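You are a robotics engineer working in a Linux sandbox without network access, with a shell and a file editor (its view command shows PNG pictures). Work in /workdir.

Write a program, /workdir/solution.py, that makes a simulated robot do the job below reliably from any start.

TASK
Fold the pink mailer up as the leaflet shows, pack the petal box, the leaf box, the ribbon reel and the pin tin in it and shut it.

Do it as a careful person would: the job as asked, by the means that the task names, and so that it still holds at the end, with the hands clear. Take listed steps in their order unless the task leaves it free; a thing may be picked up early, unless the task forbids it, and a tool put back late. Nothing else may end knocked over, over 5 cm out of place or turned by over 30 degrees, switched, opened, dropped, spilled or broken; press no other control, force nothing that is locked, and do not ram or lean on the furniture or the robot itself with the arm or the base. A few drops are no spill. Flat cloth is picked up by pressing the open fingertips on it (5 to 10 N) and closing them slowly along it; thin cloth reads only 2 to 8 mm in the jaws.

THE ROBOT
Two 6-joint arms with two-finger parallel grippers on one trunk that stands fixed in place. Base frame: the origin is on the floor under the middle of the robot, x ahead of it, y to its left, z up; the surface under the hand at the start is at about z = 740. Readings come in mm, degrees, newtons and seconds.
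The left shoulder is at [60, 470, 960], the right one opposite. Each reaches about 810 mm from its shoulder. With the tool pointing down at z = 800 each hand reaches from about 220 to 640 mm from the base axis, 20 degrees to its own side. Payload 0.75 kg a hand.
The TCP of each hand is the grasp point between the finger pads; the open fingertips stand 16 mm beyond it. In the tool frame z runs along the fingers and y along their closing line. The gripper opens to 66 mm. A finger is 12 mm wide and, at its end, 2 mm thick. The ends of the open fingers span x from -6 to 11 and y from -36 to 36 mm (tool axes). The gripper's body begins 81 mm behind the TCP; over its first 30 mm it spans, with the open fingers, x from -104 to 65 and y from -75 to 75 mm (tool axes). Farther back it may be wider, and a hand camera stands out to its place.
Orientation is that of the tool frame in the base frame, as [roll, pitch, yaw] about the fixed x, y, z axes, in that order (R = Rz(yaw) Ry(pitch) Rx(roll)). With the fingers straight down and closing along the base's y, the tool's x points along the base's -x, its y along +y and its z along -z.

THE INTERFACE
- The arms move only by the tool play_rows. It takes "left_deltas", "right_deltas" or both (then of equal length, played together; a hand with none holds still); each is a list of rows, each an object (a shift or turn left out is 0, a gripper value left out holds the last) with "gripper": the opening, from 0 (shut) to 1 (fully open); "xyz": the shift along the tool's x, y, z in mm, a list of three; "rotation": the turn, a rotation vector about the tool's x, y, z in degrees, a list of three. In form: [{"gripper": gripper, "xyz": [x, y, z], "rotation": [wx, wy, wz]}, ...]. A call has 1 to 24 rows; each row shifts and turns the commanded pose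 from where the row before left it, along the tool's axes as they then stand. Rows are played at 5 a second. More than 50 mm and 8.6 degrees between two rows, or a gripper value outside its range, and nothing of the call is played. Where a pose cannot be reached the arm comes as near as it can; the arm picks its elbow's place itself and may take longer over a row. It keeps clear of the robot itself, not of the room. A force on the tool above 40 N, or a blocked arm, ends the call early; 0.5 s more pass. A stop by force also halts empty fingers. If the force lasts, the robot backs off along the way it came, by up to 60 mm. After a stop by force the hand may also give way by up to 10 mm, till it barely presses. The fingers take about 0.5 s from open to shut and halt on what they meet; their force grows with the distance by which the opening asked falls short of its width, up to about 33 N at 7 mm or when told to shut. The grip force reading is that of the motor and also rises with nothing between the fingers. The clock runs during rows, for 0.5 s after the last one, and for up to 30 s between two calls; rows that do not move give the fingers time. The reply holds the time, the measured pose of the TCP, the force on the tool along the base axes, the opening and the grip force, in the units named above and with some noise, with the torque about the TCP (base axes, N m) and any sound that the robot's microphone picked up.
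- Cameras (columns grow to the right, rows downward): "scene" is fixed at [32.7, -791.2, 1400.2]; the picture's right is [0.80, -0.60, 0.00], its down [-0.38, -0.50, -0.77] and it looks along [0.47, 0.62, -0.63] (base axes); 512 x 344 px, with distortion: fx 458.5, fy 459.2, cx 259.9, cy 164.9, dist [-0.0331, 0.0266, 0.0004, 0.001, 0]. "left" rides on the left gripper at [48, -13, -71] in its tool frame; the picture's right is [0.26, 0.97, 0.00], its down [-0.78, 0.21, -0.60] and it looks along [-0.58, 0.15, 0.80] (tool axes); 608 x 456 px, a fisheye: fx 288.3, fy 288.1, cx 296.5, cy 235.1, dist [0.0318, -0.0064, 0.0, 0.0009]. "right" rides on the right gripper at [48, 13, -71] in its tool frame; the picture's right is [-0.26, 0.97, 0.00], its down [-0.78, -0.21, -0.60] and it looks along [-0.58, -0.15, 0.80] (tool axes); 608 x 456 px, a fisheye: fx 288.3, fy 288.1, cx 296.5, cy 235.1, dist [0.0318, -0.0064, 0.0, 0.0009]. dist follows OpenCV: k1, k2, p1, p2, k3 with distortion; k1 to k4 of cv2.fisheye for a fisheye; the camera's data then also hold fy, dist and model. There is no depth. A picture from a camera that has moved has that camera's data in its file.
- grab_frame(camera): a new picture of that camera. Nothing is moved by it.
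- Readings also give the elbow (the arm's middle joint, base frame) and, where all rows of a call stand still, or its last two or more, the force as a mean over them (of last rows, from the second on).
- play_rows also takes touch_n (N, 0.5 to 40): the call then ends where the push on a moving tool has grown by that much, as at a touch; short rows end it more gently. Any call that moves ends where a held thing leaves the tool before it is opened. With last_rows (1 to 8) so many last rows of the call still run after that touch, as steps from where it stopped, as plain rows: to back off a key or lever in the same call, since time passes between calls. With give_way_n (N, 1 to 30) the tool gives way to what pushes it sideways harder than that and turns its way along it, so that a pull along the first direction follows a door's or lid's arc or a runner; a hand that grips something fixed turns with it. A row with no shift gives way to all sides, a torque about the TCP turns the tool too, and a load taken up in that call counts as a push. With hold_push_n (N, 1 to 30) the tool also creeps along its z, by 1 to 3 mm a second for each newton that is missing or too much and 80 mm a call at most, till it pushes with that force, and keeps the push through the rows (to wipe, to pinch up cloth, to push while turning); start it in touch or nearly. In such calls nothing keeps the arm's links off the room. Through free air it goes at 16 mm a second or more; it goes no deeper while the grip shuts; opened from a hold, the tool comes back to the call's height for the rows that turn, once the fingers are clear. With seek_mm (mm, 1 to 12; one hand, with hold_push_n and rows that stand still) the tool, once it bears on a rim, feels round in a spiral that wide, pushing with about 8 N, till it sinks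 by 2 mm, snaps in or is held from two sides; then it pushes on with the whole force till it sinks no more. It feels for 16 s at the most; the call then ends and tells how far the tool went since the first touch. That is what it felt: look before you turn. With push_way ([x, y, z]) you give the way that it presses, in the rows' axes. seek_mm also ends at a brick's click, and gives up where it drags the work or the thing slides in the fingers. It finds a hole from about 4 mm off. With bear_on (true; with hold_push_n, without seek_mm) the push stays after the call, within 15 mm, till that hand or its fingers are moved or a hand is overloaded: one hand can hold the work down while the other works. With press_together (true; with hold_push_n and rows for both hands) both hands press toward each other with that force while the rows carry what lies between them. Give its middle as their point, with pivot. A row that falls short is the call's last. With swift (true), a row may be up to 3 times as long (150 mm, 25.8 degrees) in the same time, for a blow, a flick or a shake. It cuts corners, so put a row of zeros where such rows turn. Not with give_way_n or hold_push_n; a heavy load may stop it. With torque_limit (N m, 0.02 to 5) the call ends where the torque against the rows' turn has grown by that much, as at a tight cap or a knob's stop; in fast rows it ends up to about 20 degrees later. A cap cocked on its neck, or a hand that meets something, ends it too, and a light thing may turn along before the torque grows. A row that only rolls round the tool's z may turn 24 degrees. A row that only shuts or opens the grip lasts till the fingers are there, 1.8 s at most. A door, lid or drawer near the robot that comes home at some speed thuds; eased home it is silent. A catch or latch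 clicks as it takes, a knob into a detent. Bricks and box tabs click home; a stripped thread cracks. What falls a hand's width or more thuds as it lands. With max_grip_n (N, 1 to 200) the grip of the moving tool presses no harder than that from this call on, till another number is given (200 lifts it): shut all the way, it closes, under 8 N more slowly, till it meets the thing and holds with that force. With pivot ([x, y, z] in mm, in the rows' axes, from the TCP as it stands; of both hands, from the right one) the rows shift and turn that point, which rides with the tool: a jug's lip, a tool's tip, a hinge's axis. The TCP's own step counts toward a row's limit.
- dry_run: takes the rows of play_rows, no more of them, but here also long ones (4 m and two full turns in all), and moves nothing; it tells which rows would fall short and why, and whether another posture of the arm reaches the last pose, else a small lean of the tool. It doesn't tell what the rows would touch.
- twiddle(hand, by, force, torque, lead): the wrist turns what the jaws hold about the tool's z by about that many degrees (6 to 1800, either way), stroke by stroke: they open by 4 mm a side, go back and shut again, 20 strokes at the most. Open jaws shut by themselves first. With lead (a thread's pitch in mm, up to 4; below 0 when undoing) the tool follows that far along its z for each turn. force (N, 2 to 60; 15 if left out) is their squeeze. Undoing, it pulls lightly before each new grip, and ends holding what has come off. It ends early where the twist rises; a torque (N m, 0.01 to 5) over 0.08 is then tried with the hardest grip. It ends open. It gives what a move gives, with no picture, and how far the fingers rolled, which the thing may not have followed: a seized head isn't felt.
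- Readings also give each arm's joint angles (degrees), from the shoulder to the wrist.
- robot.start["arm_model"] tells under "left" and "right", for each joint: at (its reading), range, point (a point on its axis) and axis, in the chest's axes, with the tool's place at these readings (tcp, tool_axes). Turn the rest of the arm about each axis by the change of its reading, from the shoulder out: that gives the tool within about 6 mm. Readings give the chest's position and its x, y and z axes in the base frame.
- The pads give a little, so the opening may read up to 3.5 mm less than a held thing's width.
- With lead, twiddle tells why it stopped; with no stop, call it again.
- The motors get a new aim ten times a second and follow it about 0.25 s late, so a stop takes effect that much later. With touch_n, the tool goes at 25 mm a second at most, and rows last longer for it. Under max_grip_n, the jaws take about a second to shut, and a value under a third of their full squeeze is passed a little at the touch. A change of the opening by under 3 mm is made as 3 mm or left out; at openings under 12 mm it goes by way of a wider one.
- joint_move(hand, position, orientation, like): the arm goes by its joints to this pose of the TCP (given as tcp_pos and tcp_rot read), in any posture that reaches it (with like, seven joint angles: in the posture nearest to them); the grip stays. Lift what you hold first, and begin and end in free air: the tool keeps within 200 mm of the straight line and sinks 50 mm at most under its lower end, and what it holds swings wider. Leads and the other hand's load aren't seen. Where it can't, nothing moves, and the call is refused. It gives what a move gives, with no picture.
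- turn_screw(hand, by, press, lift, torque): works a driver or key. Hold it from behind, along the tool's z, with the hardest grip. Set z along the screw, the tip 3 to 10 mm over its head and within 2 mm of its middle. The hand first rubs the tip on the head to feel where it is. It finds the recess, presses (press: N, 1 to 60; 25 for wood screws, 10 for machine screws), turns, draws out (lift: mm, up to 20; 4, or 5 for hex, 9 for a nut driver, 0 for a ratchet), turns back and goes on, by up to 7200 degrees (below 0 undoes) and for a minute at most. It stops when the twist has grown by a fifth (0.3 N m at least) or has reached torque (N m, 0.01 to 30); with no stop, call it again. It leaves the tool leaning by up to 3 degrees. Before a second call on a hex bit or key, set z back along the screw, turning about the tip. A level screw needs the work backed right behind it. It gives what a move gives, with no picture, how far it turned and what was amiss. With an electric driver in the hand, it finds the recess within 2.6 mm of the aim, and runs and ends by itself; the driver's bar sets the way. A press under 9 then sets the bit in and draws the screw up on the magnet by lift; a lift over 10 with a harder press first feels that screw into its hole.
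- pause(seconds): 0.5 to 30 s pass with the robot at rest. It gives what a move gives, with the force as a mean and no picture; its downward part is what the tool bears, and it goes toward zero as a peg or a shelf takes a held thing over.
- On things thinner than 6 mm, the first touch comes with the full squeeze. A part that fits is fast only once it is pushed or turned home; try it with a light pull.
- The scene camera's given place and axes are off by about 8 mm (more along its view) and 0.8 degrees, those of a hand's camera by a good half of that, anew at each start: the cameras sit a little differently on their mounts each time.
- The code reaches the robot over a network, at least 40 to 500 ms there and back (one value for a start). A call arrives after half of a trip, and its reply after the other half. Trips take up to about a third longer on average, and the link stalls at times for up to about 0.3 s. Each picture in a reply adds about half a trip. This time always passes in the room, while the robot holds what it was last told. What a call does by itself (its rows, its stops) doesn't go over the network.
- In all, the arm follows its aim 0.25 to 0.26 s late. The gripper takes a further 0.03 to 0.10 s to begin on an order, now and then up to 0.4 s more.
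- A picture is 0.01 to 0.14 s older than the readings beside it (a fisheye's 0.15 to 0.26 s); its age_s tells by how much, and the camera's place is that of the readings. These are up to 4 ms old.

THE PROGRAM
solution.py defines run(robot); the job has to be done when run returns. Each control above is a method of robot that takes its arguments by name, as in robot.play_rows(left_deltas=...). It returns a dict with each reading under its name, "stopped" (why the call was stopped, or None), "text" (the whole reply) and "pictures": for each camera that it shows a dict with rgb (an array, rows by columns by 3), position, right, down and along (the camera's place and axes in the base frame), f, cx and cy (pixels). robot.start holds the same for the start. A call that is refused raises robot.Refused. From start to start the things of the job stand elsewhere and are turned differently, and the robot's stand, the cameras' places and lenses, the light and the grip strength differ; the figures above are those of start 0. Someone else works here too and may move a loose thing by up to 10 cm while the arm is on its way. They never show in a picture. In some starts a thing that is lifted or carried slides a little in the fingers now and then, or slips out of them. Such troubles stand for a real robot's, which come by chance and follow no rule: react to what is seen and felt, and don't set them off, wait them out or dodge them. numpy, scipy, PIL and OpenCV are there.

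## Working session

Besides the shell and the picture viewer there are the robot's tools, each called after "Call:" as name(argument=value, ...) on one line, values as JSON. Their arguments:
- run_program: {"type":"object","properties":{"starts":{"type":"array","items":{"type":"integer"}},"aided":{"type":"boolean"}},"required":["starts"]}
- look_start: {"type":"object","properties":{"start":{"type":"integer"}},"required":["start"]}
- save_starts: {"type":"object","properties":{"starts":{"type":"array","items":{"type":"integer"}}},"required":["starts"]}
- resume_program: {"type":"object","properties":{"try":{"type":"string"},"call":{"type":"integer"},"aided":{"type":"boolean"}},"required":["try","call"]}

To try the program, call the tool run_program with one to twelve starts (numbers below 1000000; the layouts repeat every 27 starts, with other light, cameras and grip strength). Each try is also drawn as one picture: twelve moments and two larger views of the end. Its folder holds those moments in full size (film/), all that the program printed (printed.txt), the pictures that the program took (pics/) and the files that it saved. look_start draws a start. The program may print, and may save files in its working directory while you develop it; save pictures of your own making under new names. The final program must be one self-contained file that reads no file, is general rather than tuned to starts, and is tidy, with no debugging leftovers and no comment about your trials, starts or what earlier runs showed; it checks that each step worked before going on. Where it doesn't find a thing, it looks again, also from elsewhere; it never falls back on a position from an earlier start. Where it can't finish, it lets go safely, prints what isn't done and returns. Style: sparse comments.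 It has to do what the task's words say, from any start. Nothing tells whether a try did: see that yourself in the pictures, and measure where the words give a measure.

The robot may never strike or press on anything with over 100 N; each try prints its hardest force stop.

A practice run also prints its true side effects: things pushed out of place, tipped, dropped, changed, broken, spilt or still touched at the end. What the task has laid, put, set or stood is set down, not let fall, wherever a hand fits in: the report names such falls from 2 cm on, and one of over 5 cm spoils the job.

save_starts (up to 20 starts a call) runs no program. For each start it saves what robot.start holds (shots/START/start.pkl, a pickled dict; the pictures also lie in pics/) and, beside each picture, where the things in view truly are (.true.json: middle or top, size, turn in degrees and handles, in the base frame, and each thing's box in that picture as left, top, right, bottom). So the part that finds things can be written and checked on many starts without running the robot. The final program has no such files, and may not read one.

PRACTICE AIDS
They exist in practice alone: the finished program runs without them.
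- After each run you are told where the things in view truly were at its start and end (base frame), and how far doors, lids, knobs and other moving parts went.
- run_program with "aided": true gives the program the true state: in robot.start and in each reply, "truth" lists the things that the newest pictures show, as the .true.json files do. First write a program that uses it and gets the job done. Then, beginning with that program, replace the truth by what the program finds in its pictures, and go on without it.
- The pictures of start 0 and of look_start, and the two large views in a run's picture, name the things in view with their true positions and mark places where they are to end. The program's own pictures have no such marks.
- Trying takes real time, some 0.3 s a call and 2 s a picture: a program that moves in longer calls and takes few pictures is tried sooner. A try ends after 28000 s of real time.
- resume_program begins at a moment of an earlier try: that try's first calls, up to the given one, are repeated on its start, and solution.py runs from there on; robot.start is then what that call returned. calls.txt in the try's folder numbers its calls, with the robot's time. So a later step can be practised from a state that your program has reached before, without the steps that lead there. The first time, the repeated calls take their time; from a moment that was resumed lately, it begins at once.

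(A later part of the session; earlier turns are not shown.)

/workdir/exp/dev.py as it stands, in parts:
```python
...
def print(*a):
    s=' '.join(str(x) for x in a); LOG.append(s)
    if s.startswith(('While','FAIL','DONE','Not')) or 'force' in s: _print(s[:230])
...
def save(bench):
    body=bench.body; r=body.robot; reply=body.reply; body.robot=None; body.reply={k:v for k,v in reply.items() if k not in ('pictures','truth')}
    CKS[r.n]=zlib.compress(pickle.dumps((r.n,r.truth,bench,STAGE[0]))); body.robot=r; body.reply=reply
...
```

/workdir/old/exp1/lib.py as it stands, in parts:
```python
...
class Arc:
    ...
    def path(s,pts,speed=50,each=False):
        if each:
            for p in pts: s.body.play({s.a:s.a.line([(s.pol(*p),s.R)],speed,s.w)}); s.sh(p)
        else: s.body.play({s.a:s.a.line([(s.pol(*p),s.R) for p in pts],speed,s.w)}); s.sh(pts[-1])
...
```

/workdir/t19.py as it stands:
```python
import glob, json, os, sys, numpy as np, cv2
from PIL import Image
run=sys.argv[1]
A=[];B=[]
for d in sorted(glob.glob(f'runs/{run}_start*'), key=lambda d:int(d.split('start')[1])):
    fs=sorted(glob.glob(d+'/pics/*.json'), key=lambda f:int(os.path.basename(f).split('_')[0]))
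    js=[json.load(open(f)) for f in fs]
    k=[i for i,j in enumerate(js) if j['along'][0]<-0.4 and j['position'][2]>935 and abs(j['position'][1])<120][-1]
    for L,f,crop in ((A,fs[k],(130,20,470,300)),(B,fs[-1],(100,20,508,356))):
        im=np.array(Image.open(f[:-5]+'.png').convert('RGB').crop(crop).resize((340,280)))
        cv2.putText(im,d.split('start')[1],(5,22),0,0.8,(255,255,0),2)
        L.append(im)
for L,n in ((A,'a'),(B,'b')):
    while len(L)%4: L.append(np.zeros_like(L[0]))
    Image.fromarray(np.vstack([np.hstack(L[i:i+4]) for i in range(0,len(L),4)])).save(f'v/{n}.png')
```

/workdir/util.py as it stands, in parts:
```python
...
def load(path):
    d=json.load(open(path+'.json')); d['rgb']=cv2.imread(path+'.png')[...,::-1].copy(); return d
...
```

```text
truly, parts that move: pink mailer right front ear turns from 90 (shut) to 0 (open) degrees: -0 at the start, -42.9 to 172 on the way, 89.5 at the end; pink mailer front wall turns from 90 (shut) to 0 (open) degrees: 0 at the start, 0 to 150.3 on the way, 89.2 at the end; pink mailer right outer wall turns from 90 (shut) to 0 (open) degrees: -0 at the start, -0 to 90.9 on the way, 89.5 at the end; pink mailer right wall top turns from 90 (shut) to 0 (open) degrees: 0 at the start, 0 to 98.7 on the way, 80.7 at the end; pink mailer right inner wall turns from 90 (shut) to 0 (open) degrees: 0 at the start, 0 to 106.9 on the way, 98.5 at the end; pink mailer right back ear turns from 90 (shut) to 0 (open) degrees: 0 at the start, -40.4 to 172 on the way, 89.5 at the end; pink mailer left front ear turns from 90 (shut) to 0 (open) degrees: -0 at the start, -42.9 to 172 on the way, 89.5 at the end; pink mailer back wall turns from 90 (shut) to 0 (open) degrees: -0 at the start, -0 to 151.2 on the way, 91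 at the end

start 65: the program ran to its end; ended at 1257 s after 699 calls; force stops 0; side effects: none; picture: runs/076_start65/film.png
truly, at the start (base frame, mm): pink mailer middle [250.0, 33.0, 741.0], turned -108.0 degrees; petal box middle [353.0, 422.0, 749.0], turned 105.0 degrees; pink mailer inside top [253.0, 32.0, 743.0], turned -108.0 degrees; leaf box middle [375.0, -253.0, 748.0], turned 103.0 degrees; ribbon reel middle [383.0, 248.0, 749.0], turned 76.0 degrees; pin tin middle [270.0, -223.0, 748.0], turned -157.0 degrees; pink mailer left inner wall middle [305.0, 198.0, 741.0], turned to 0.0 degrees (shut 90.0, open 0.0); pink mailer left wall top middle [296.0, 170.0, 741.0], turned to 0.0 degrees (shut 90.0, open 0.0); pink mailer left back ear middle [360.0, 111.0, 741.0], turned to 0.0 degrees (shut 90.0, open 0.0); pink mailer left outer wall middle [286.0, 142.0, 741.0], turned to -0.0 degrees (shut 90.0, open 0.0); pink mailer right lid wing middle [372.0, -110.0, 741.0], turned to 0.0 degrees (shut 90.0, open 0.0); pink mailer right back ear middle [291.0, -95.0, 741.0], turned to 0.0 degrees (shut 90.0, open 0.0); pink mailer left lid wing middle [433.0, 73.0, 741.0], turned to 0.0 degrees (shut 90.0, open 0.0); pink mailer lid middle [402.0, -18.0, 741.0], turned to -0.0 degrees (shut 90.0, open 0.0); pink mailer left front ear middle [209.0, 161.0, 741.0], turned to -0.0 degrees (shut 90.0, open 0.0); pink mailer right outer wall middle [213.0, -76.0, 741.0], turned to -0.0 degrees (shut 90.0, open 0.0)
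truly, at the end (base frame, mm): pink mailer middle [346.0, 5.0, 741.0], turned -103.0 degrees; pink mailer inside top [350.0, 4.0, 743.0], turned -103.0 degrees; pink mailer left wall top middle [366.0, 88.0, 795.0], turned to 85.2 degrees (shut 90.0, open 0.0); pink mailer right wall top middle [327.0, -78.0, 795.0], turned to 80.9 degrees (shut 90.0, open 0.0); pink mailer left outer wall middle [367.0, 91.0, 768.0], turned to 89.5 degrees (shut 90.0, open 0.0); pink mailer right outer wall middle [326.0, -81.0, 768.0], turned to 89.5 degrees (shut 90.0, open 0.0); pink mailer left inner wall middle [365.0, 84.0, 769.0], turned to 94.0 degrees (shut 90.0, open 0.0); pink mailer left lid wing middle [364.0, 76.0, 774.0], turned to 102.1 degrees (shut 90.0, open 0.0); pink mailer right inner wall middle [327.0, -74.0, 770.0], turned to 98.3 degrees (shut 90.0, open 0.0); pink mailer right lid wing middle [330.0, -66.0, 774.0], turned to 103.2 degrees (shut 90.0, open 0.0); pink mailer front wall middle [293.0, 18.0, 768.0], turned to 89.1 degrees (shut 90.0, open 0.0); pink mailer lid middle [348.0, 5.0, 793.0], turned to 91.5 degrees (shut 90.0, open 0.0); pink mailer tuck flap middle [296.0, 17.0, 768.0], turned to 87.9 degrees (shut 90.0, open 0.0); pink mailer back wall middle [399.0, -8.0, 768.0], turned to 90.3 degrees (shut 90.0, open 0.0)
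truly, parts that move: pink mailer left inner wall turns from 90 (shut) to 0 (open) degrees: 0 at the start, 0 to 102.5 on the way, 94 at the end; pink mailer left wall top turns from 90 (shut) to 0 (open) degrees: 0 at the start, 0 to 98.8 on the way, 85.2 at the end; pink mailer left back ear turns from 90 (shut) to 0 (open) degrees: 0 at the start, -40.7 to 172 on the way, 89.5 at the end; pink mailer left outer wall turns from 90 (shut) to 0 (open) degrees: -0 at the start, -0 to 90.9 on the way, 89.5 at the end; pink mailer right lid wing turns from 90 (shut) to 0 (open) degrees: 0 at the start, -0.5 to 172 on the way, 103.2 at the end; pink mailer right back ear turns from 90 (shut) to 0 (open) degrees: 0 at the start, -21.2 to 171.9 on the way, 89.5 at the end; pink mailer left lid wing turns from 90 (shut) to 0 (open) degrees: 0 at the start, -0.5 to 172 on the way, 102.1 at the end; pink mailer lid turns from 90 (shut) to 0 (open) degrees: -0 at the start, -98.8 to 91.5 on the way, 91.5 at the end

start 66: the program ran to its end; ended at 1292 s after 654 calls; force stops 0; side effects: none; picture: runs/076_start66/film.png
truly, at the start (base frame, mm): pink mailer middle [265.0, 85.0, 741.0], turned -102.0 degrees; petal box middle [495.0, 305.0, 749.0], turned 70.0 degrees; pink mailer inside top [269.0, 84.0, 743.0], turned -102.0 degrees; leaf box middle [331.0, -184.0, 748.0], turned 59.0 degrees; ribbon reel middle [381.0, 308.0, 749.0], turned 57.0 degrees; pin tin middle [314.0, -318.0, 748.0], turned -149.0 degrees; pink mailer left back ear middle [366.0, 174.0, 741.0], turned to 0.0 degrees (shut 90.0, open 0.0); pink mailer left wall top middle [296.0, 226.0, 741.0], turned to 0.0 degrees (shut 90.0, open 0.0); pink mailer left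 inner wall middle [302.0, 255.0, 741.0], turned to 0.0 degrees (shut 90.0, open 0.0); pink mailer left outer wall middle [289.0, 197.0, 741.0], turned to -0.0 degrees (shut 90.0, open 0.0); pink mailer left lid wing middle [443.0, 144.0, 741.0], turned to 0.0 degrees (shut 90.0, open 0.0); pink mailer back wall middle [344.0, 68.0, 741.0], turned to -0.0 degrees (shut 90.0, open 0.0); pink mailer left front ear middle [210.0, 208.0, 741.0], turned to -0.0 degrees (shut 90.0, open 0.0); pink mailer lid middle [422.0, 51.0, 741.0], turned to -0.0 degrees (shut 90.0, open 0.0); pink mailer right wall top middle [234.0, -57.0, 741.0], turned to 0.0 degrees (shut 90.0, open 0.0); pink mailer right inner wall middle [228.0, -85.0, 741.0], turned to 0.0 degrees (shut 90.0, open 0.0)
truly, at the end (base frame, mm): pink mailer inside top [348.0, -2.0, 743.0], turned -104.0 degrees; pink mailer left wall top middle [365.0, 82.0, 795.0], turned to 82.1 degrees (shut 90.0, open 0.0); pink mailer right wall top middle [323.0, -83.0, 795.0], turned to 80.5 degrees (shut 90.0, open 0.0); pink mailer left outer wall middle [365.0, 85.0, 768.0], turned to 89.5 degrees (shut 90.0, open 0.0); pink mailer right outer wall middle [323.0, -87.0, 768.0], turned to 89.5 degrees (shut 90.0, open 0.0); pink mailer left inner wall middle [364.0, 78.0, 769.0], turned to 97.1 degrees (shut 90.0, open 0.0); pink mailer left lid wing middle [362.0, 70.0, 774.0], turned to 102.3 degrees (shut 90.0, open 0.0); pink mailer right inner wall middle [324.0, -80.0, 770.0], turned to 98.6 degrees (shut 90.0, open 0.0); pink mailer right lid wing middle [327.0, -71.0, 774.0], turned to 103.2 degrees (shut 90.0, open 0.0); pink mailer front wall middle [291.0, 13.0, 768.0], turned to 89.1 degrees (shut 90.0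, open 0.0); pink mailer lid middle [345.0, -1.0, 793.0], turned to 91.4 degrees (shut 90.0, open 0.0); pink mailer tuck flap middle [294.0, 12.0, 768.0], turned to 88.1 degrees (shut 90.0, open 0.0); pink mailer back wall middle [397.0, -14.0, 768.0], turned to 90.4 degrees (shut 90.0, open 0.0)
truly, parts that move: pink mailer left back ear turns from 90 (shut) to 0 (open) degrees: 0 at the start, -40.5 to 172 on the way, 89.5 at the end; pink mailer left wall top turns from 90 (shut) to 0 (open) degrees: 0 at the start, 0 to 98.8 on the way, 82.1 at the end; pink mailer left inner wall turns from 90 (shut) to 0 (open) degrees: 0 at the start, 0 to 110.4 on the way, 97.1 at the end; pink mailer left outer wall turns from 90 (shut) to 0 (open) degrees: -0 at the start, -0 to 90.9 on the way, 89.5 at the end; pink mailer left lid wing turns from 90 (shut) to 0 (open) degrees: 0 at the start, 0 to 172 on the way, 102.3 at the end; pink mailer back wall turns from 90 (shut) to 0 (open) degrees: -0 at the start, -0 to 151.2 on the way, 90.4 at the end; pink mailer left front ear turns from 90 (shut) to 0 (open) degrees: -0 at the start, -51.4 to 172 on the way, 89.5 at the end; pink mailer lid turns from 90 (shut) to 0 (open) degrees: -0 at the start, -99.5 to 91.4 on the way, 91.4 at the end

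start 68: the program ran to its end; ended at 1294 s after 686 calls; force stops 0; side effects: none; picture: runs/076_start68/film.png
truly, at the start (base frame, mm): pink mailer middle [329.0, 92.0, 741.0], turned -51.0 degrees; petal box middle [572.0, 404.0, 749.0], turned -160.0 degrees; pink mailer inside top [332.0, 95.0, 743.0], turned -51.0 degrees; leaf box middle [523.0, -335.0, 748.0], turned 54.0 degrees; ribbon reel middle [318.0, 305.0, 749.0], turned 166.0 degrees; pin tin middle [398.0, -225.0, 748.0], turned -138.0 degrees; pink mailer left back ear middle [323.0, 227.0, 741.0], turned to 0.0 degrees (shut 90.0, open 0.0); pink mailer left lid wing middle [394.0, 269.0, 741.0], turned to 0.0 degrees (shut 90.0, open 0.0); pink mailer back wall middle [392.0, 143.0, 741.0], turned to -0.0 degrees (shut 90.0, open 0.0); pink mailer lid middle [454.0, 193.0, 741.0], turned to -0.0 degrees (shut 90.0, open 0.0); pink mailer left outer wall middle [257.0, 182.0, 741.0], turned to -0.0 degrees (shut 90.0, open 0.0); pink mailer left wall top middle [238.0, 205.0, 741.0], turned to 0.0 degrees (shut 90.0, open 0.0); pink mailer left inner wall middle [220.0, 228.0, 741.0], turned to 0.0 degrees (shut 90.0, open 0.0); pink mailer tuck flap middle [513.0, 241.0, 741.0], turned to -0.0 degrees (shut 90.0, open 0.0); pink mailer left front ear middle [199.0, 127.0, 741.0], turned to -0.0 degrees (shut 90.0, open 0.0); pink mailer right front ear middle [335.0, -42.0, 741.0], turned to -0.0 degrees (shut 90.0, open 0.0)
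truly, at the end (base frame, mm): pink mailer inside top [358.0, 2.0, 743.0], turned -102.0 degrees; pink mailer left wall top middle [372.0, 86.0, 795.0], turned to 82.4 degrees (shut 90.0, open 0.0); pink mailer right wall top middle [336.0, -80.0, 795.0], turned to 80.8 degrees (shut 90.0, open 0.0); pink mailer left outer wall middle [373.0, 90.0, 768.0], turned to 89.5 degrees (shut 90.0, open 0.0); pink mailer right outer wall middle [335.0, -83.0, 768.0], turned to 89.5 degrees (shut 90.0, open 0.0); pink mailer left inner wall middle [371.0, 83.0, 769.0], turned to 96.8 degrees (shut 90.0, open 0.0); pink mailer right inner wall middle [337.0, -76.0, 770.0], turned to 98.3 degrees (shut 90.0, open 0.0); pink mailer right lid wing middle [339.0, -68.0, 773.0], turned to 103.3 degrees (shut 90.0, open 0.0); pink mailer front wall middle [300.0, 15.0, 768.0], turned to 89.3 degrees (shut 90.0, open 0.0); pink mailer lid middle [354.0, 3.0, 792.0], turned to 91.3 degrees (shut 90.0, open 0.0); pink mailer tuck flap middle [303.0, 14.0, 767.0], turned to 88.2 degrees (shut 90.0, open 0.0); pink mailer back wall middle [407.0, -8.0, 768.0], turned to 91.2 degrees (shut 90.0, open 0.0)
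truly, parts that move: pink mailer left back ear turns from 90 (shut) to 0 (open) degrees: 0 at the start, -21.1 to 172 on the way, 89.5 at the end; pink mailer left lid wing turns from 90 (shut) to 0 (open) degrees: 0 at the start, -0.3 to 172 on the way, 102.4 at the end; pink mailer back wall turns from 90 (shut) to 0 (open) degrees: -0 at the start, -0 to 151.2 on the way, 91.2 at the end; pink mailer lid turns from 90 (shut) to 0 (open) degrees: -0 at the start, -99.5 to 91.3 on the way, 91.3 at the end; pink mailer left outer wall turns from 90 (shut) to 0 (open) degrees: -0 at the start, -0 to 90.9 on the way, 89.5 at the end; pink mailer left wall top turns from 90 (shut) to 0 (open) degrees: 0 at the start, 0 to 90.8 on the way, 82.4 at the end; pink mailer left inner wall turns from 90 (shut) to 0 (open) degrees: 0 at the start, 0 to 108.7 on the way, 96.8 at the end; pink mailer tuck flap turns from 90 (shut) to 0 (open) degrees: -0 at the start, -0.9 to 117.1 on the way, 88.2 at the end
```

```bash
cd /workdir && cmp solution.py old/solution_075.py && python3 t19.py 076 && for d in runs/076_start*; do echo "== $d $(cat $d/printed.txt | wc -l)"; done; grep -n "def moved" -A22 solution.py; grep -n "def tuck" -A48 solution.py; grep -n "def work_through" -A40 solution.py
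```

```text
== runs/076_start55 2
== runs/076_start56 0
== runs/076_start57 0
== runs/076_start58 0
== runs/076_start59 0
== runs/076_start60 0
== runs/076_start61 0
== runs/076_start62 0
== runs/076_start63 0
== runs/076_start65 0
== runs/076_start66 0
== runs/076_start68 0
1250:    def moved(self, arm):
1251-        """Whether the hand sees the mailer out of its place. After two new starts at a step the full looks decide alone."""
1252-        return self.retry < 2 and mismatch(self.mailer.frames(), self.body.picture(arm.hand)) > 0.06
1253-
1254-    def press(self, arm, p, R, force):
1255-        """Sets the shut fingertips on a point and leans on it."""
1256-        self.approach(arm, (p, R), EZ * 45, EZ * 8, 0, 2)
1257-        self.body.move(arm, p - EZ, speed=25, push=-3 * EZ)
1258-        self.body.stay(arm, 3, push=-force * EZ)
1259-
1260-    def let_go(self, arm, grip, shift=None, back=60):
1261-        """Ends the push, opens the fingers and draws them away, if not told otherwise along themselves."""
1262-        arm.lever = 0.0
1263-        if self.holder is arm:
1264-            self.holder = None
1265-        self.body.stay(arm, 2, push=NO_PUSH)
1266-        if grip != arm.grip:
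1267-            self.body.stay(arm, 3, grip=grip, max_grip_n=200)
1268-        p, R = arm.target()
1269-        self.body.move(arm, p + (-R[:, 2] * back if shift is None else shift), speed=80)
1270-
1271-    def back_off(self):
1272-        """Frees both hands from whatever they were at, and parks them."""
2339:def tuck(bench):
2340-    """Steers the flap behind the front wall with two fingertips while the other hand backs the mailer."""
2341-    body, mailer = bench.body, bench.mailer
2342-    if bench.holder:
2343-        other = bench.holder
2344-        bench.park(bench.other(other))
2345-        open_fork(bench, other)
2346-        bench.expect({'lid': (8, 8), 'flap': (None, 4)}, 12, 6)
2347-        bench.look(other, 'lid', focus=(0, 20))
2348-    arm = max(bench.arms, key=lambda arm: closing_ease(mailer, arm, bench.other(arm)))
2349-    other = bench.other(arm)
2350-    bench.park(arm)
2351-    p, R = backstop(mailer, other)
2352-    bench.approach(other, (p, R), mailer.R[:, 1] * 14 - R[:, 2] * 30, mailer.R[:, 1] * 12, 0)
2353-    body.move(other, p, speed=25)
2354-    bench.expect({'lid': (None, 3), 'flap': (None, 3)})
2355-    bench.look(arm, 'lid', 'flap', focus=(0, 10))
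2356-    body.move(other, *backstop(mailer, other), speed=25)
2357-    path, crease = closing_path(mailer), Crease(mailer, 'lid', 12 * arm.side)
2358-    pose, width = straddle(mailer, arm, *path[0])
2359-    bench.approach(arm, pose, EZ * 40, EZ * 12, width)
2360-    for angles in path:
2361-        body.play({arm: arm.follow([(*straddle(mailer, arm, *angles), arm.push)], 30)}, rest=1)
2362-        body.insist(arm, other)
2363-    p, R = arm.target()
2364-    radius = norm(crease.plane(p + R[:, 1] * np.sign(R[:, 1] @ mailer.R[:, 1]) * arm.grip / 2))
2365-    for lid, tilt in ((75, 22), (80, 15), (86, 5), (92, 0)):
2366-        rear = crease.at(lid, radius, 1.8)
2367-        pose = astride(mailer, arm, rear + crease.ray(tilt + 90) * 60, rear)
2368-        body.play({arm: arm.follow([(pose, 60, -4 * EZ)], 25), other: other.stay(2, push=NO_PUSH)}, rest=1)
2369-    body.stay(arm, 4, push=-12 * EZ)
2370-    body.pause(10)
2371-    bench.let_go(arm, 60, EZ * 110)
2372-    bench.expect({'lid': (85, 20), 'flap': (88, 12), 'back': (91, 1)}, 10, 5)
2373-    bench.let_go(other, 0, mailer.R[:, 1] * 10 - other.target()[1][:, 2] * 40)
2374-    bench.park(other)
2375-    check_lid(bench, arm)
2376-
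2377-
2378-def press_lid(bench, arm):
2379-    R, p = bench.mailer.frames()['lid']
2380-    p, R = R @ vec(0, FLAP_HINGE - 15, -1.4) + p, bench.mailer.R @ leaning((-15 * arm.side, 0), (arm.side, 0))
2381-    bench.park(bench.other(arm))
2382-    bench.press(arm, p, R, 4)
2383-    bench.body.move(arm, vec(*p[:2], TABLE + WALL_H - 1), speed=20, push=-12 * EZ)
2384-    bench.body.pause(10)
2385-    bench.let_go(arm, 0, EZ * 50)
2386-    bench.expect({'lid': (88, 8)})
2387-    check_lid(bench, arm)
1339:    def work_through(self, *steps, tries=5):
1340-        """Takes the first step whose result is missing until none is. A step: name, test, action, the creases it moves."""
1341-        taken = []
1342-        while True:
1343-            what, _, action, *creases = next((step for step in steps if not step[1]()), (None,) * 3)
1344-            if what is None:
1345-                return
1346-            self.retry = taken.count(what)
1347-            if self.retry == tries:
1348-                raise Failed(f'could not {what}')
1349-            taken.append(what)
1350-            self.attempt(what, action, creases)
1351-
1352-
1353-# ---------------------------------------------------------------- folding
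1354-
1355-class Crease:
1356-    """The plane across a crease at one place along it. Angles count from the panel's flat position."""
1357-
1358-    def __init__(self, mailer, name, along, camera=1):
1359-        parent, point, axis = PANELS[name][:3]
1360-        R, p = mailer.frames()[parent]
1361-        self.origin = R @ (vec(*point, 0) + np.abs(axis) * along) + p
1362-        self.axis, self.up = R @ axis, R[:, 2]
1363-        self.out = np.cross(self.up, self.axis)
1364-        self.camera = self.axis * camera
1365-
1366-    def ray(self, angle):
1367-        return self.out * cos(angle) + self.up * sin(angle)
1368-
1369-    def at(self, angle, radius, under=0.0):
1370-        return self.origin + self.ray(angle) * radius + self.ray(angle - 90) * under
1371-
1372-    def plane(self, p):
1373-        return vec((p - self.origin) @ self.out, (p - self.origin) @ self.up)
1374-
1375-    def tool(self, angle):
1376-        return frame(-self.ray(angle), x=self.camera)
1377-
1378-    def outer_finger(self, p, angle, width):
1379-        """The pose, with the wrist toward that angle, that has the outer fingertip at p."""
```

View /workdir/v/a.png

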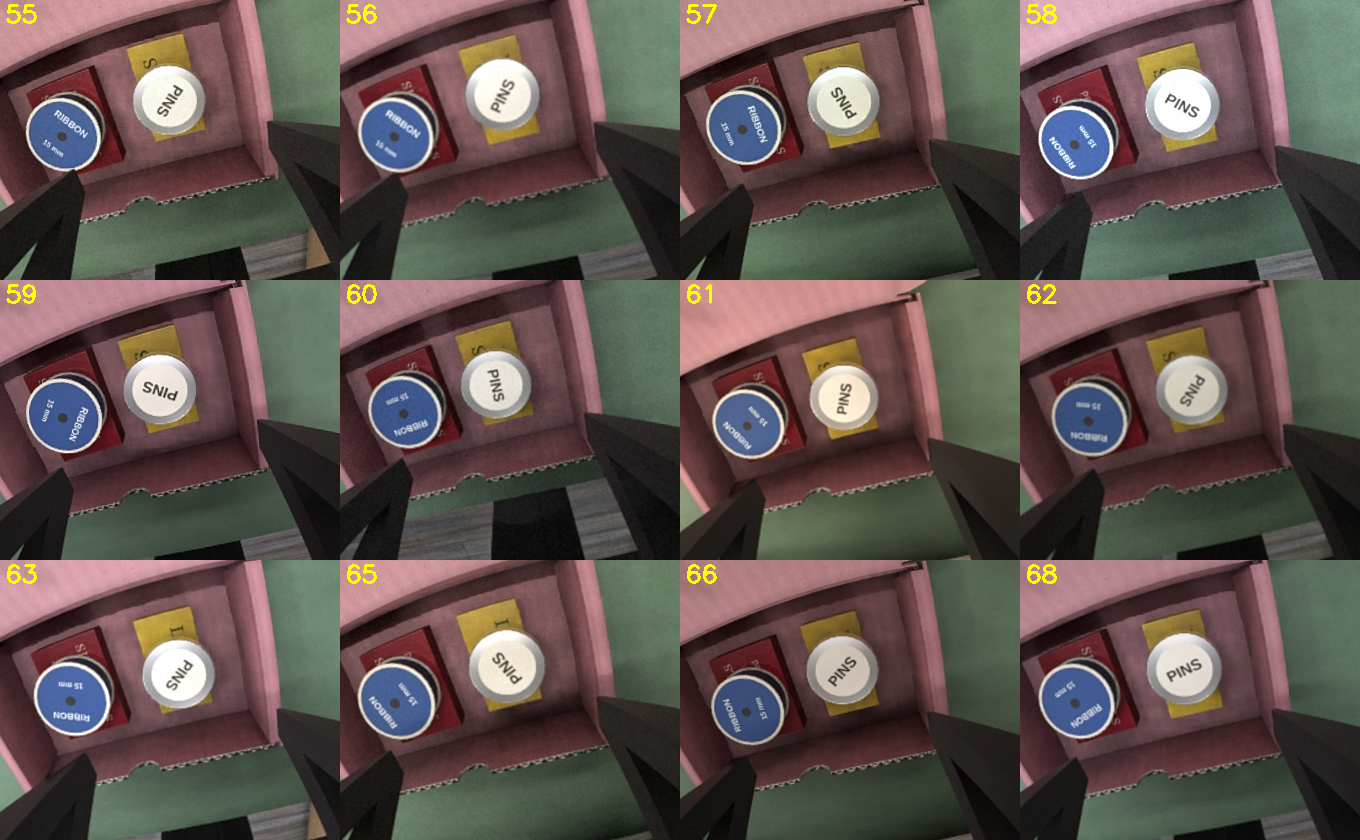

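View /workdir/v/b.png

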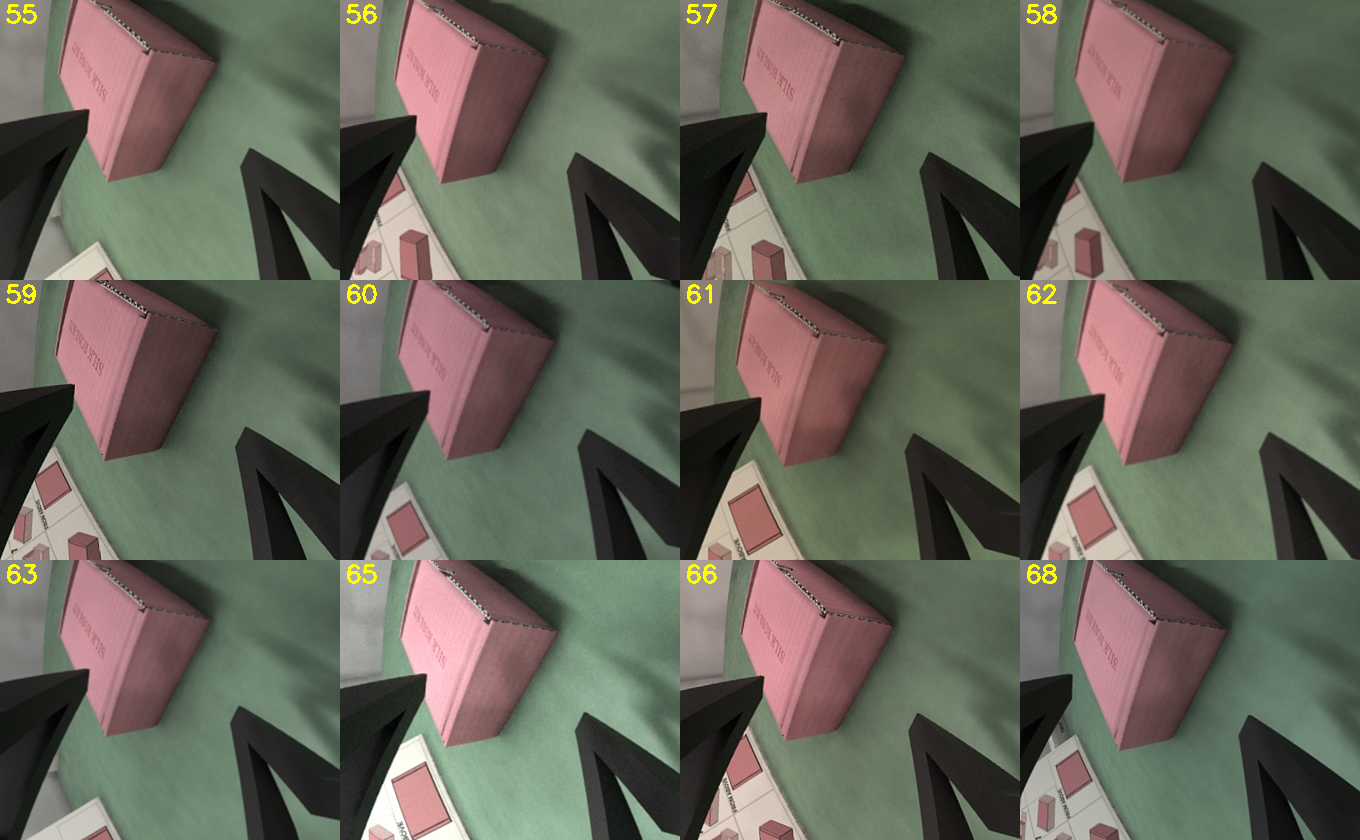

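```bash
cd /workdir && python3 - <<'E'
import glob, json, os, numpy as np, cv2
from PIL import Image
d='runs/076_start55'
fs=sorted(glob.glob(d+'/pics/*.json'), key=lambda f:int(os.path.basename(f).split('_')[0]))[-16:]
L=[]
for f in fs:
    j=json.load(open(f)); print(os.path.basename(f), np.round(j['position']), np.round(j['along'],2))
    im=np.array(Image.open(f[:-5]+'.png').convert('RGB').resize((360,270)))
    cv2.putText(im,os.path.basename(f)[:-5],(5,22),0,0.7,(255,255,0),2); L.append(im)
Image.fromarray(np.vstack([np.hstack(L[i:i+4]) for i in range(0,len(L),4)])).save('v/a.png')
E
```

```text
550_right.json [ 293. -160.  961.] [ 0.56  0.24 -0.79]
553_right.json [414. -48. 945.] [-0.61  0.1  -0.79]
559_left.json [471. 220. 848.] [ 0.24 -0.97  0.  ]
566_right.json [ 333. -162.  958.] [ 0.56  0.24 -0.79]
601_left.json [334. 154. 960.] [ 0.57 -0.21 -0.79]
647_left.json [313. 152. 961.] [ 0.57 -0.21 -0.79]
671_left.json [314. 150. 960.] [ 0.57 -0.21 -0.79]
680_right.json [ 313. -162.  959.] [ 0.56  0.24 -0.79]
687_right.json [ 437. -134.  793.] [-0.09  1.    0.  ]
694_left.json [290. 156. 959.] [ 0.57 -0.2  -0.8 ]
697_right.json [ 289. -162.  957.] [ 0.56  0.23 -0.79]
703_right.json [ 438. -134.  793.] [-0.09  1.    0.01]
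710_left.json [290. 155. 960.] [ 0.57 -0.2  -0.8 ]
713_right.json [ 288. -161.  959.] [ 0.56  0.23 -0.79]
723_left.json [299. 153. 959.] [ 0.57 -0.2  -0.8 ]
770_left.json [295. 212. 871.] [ 0.59 -0.57 -0.58]
```

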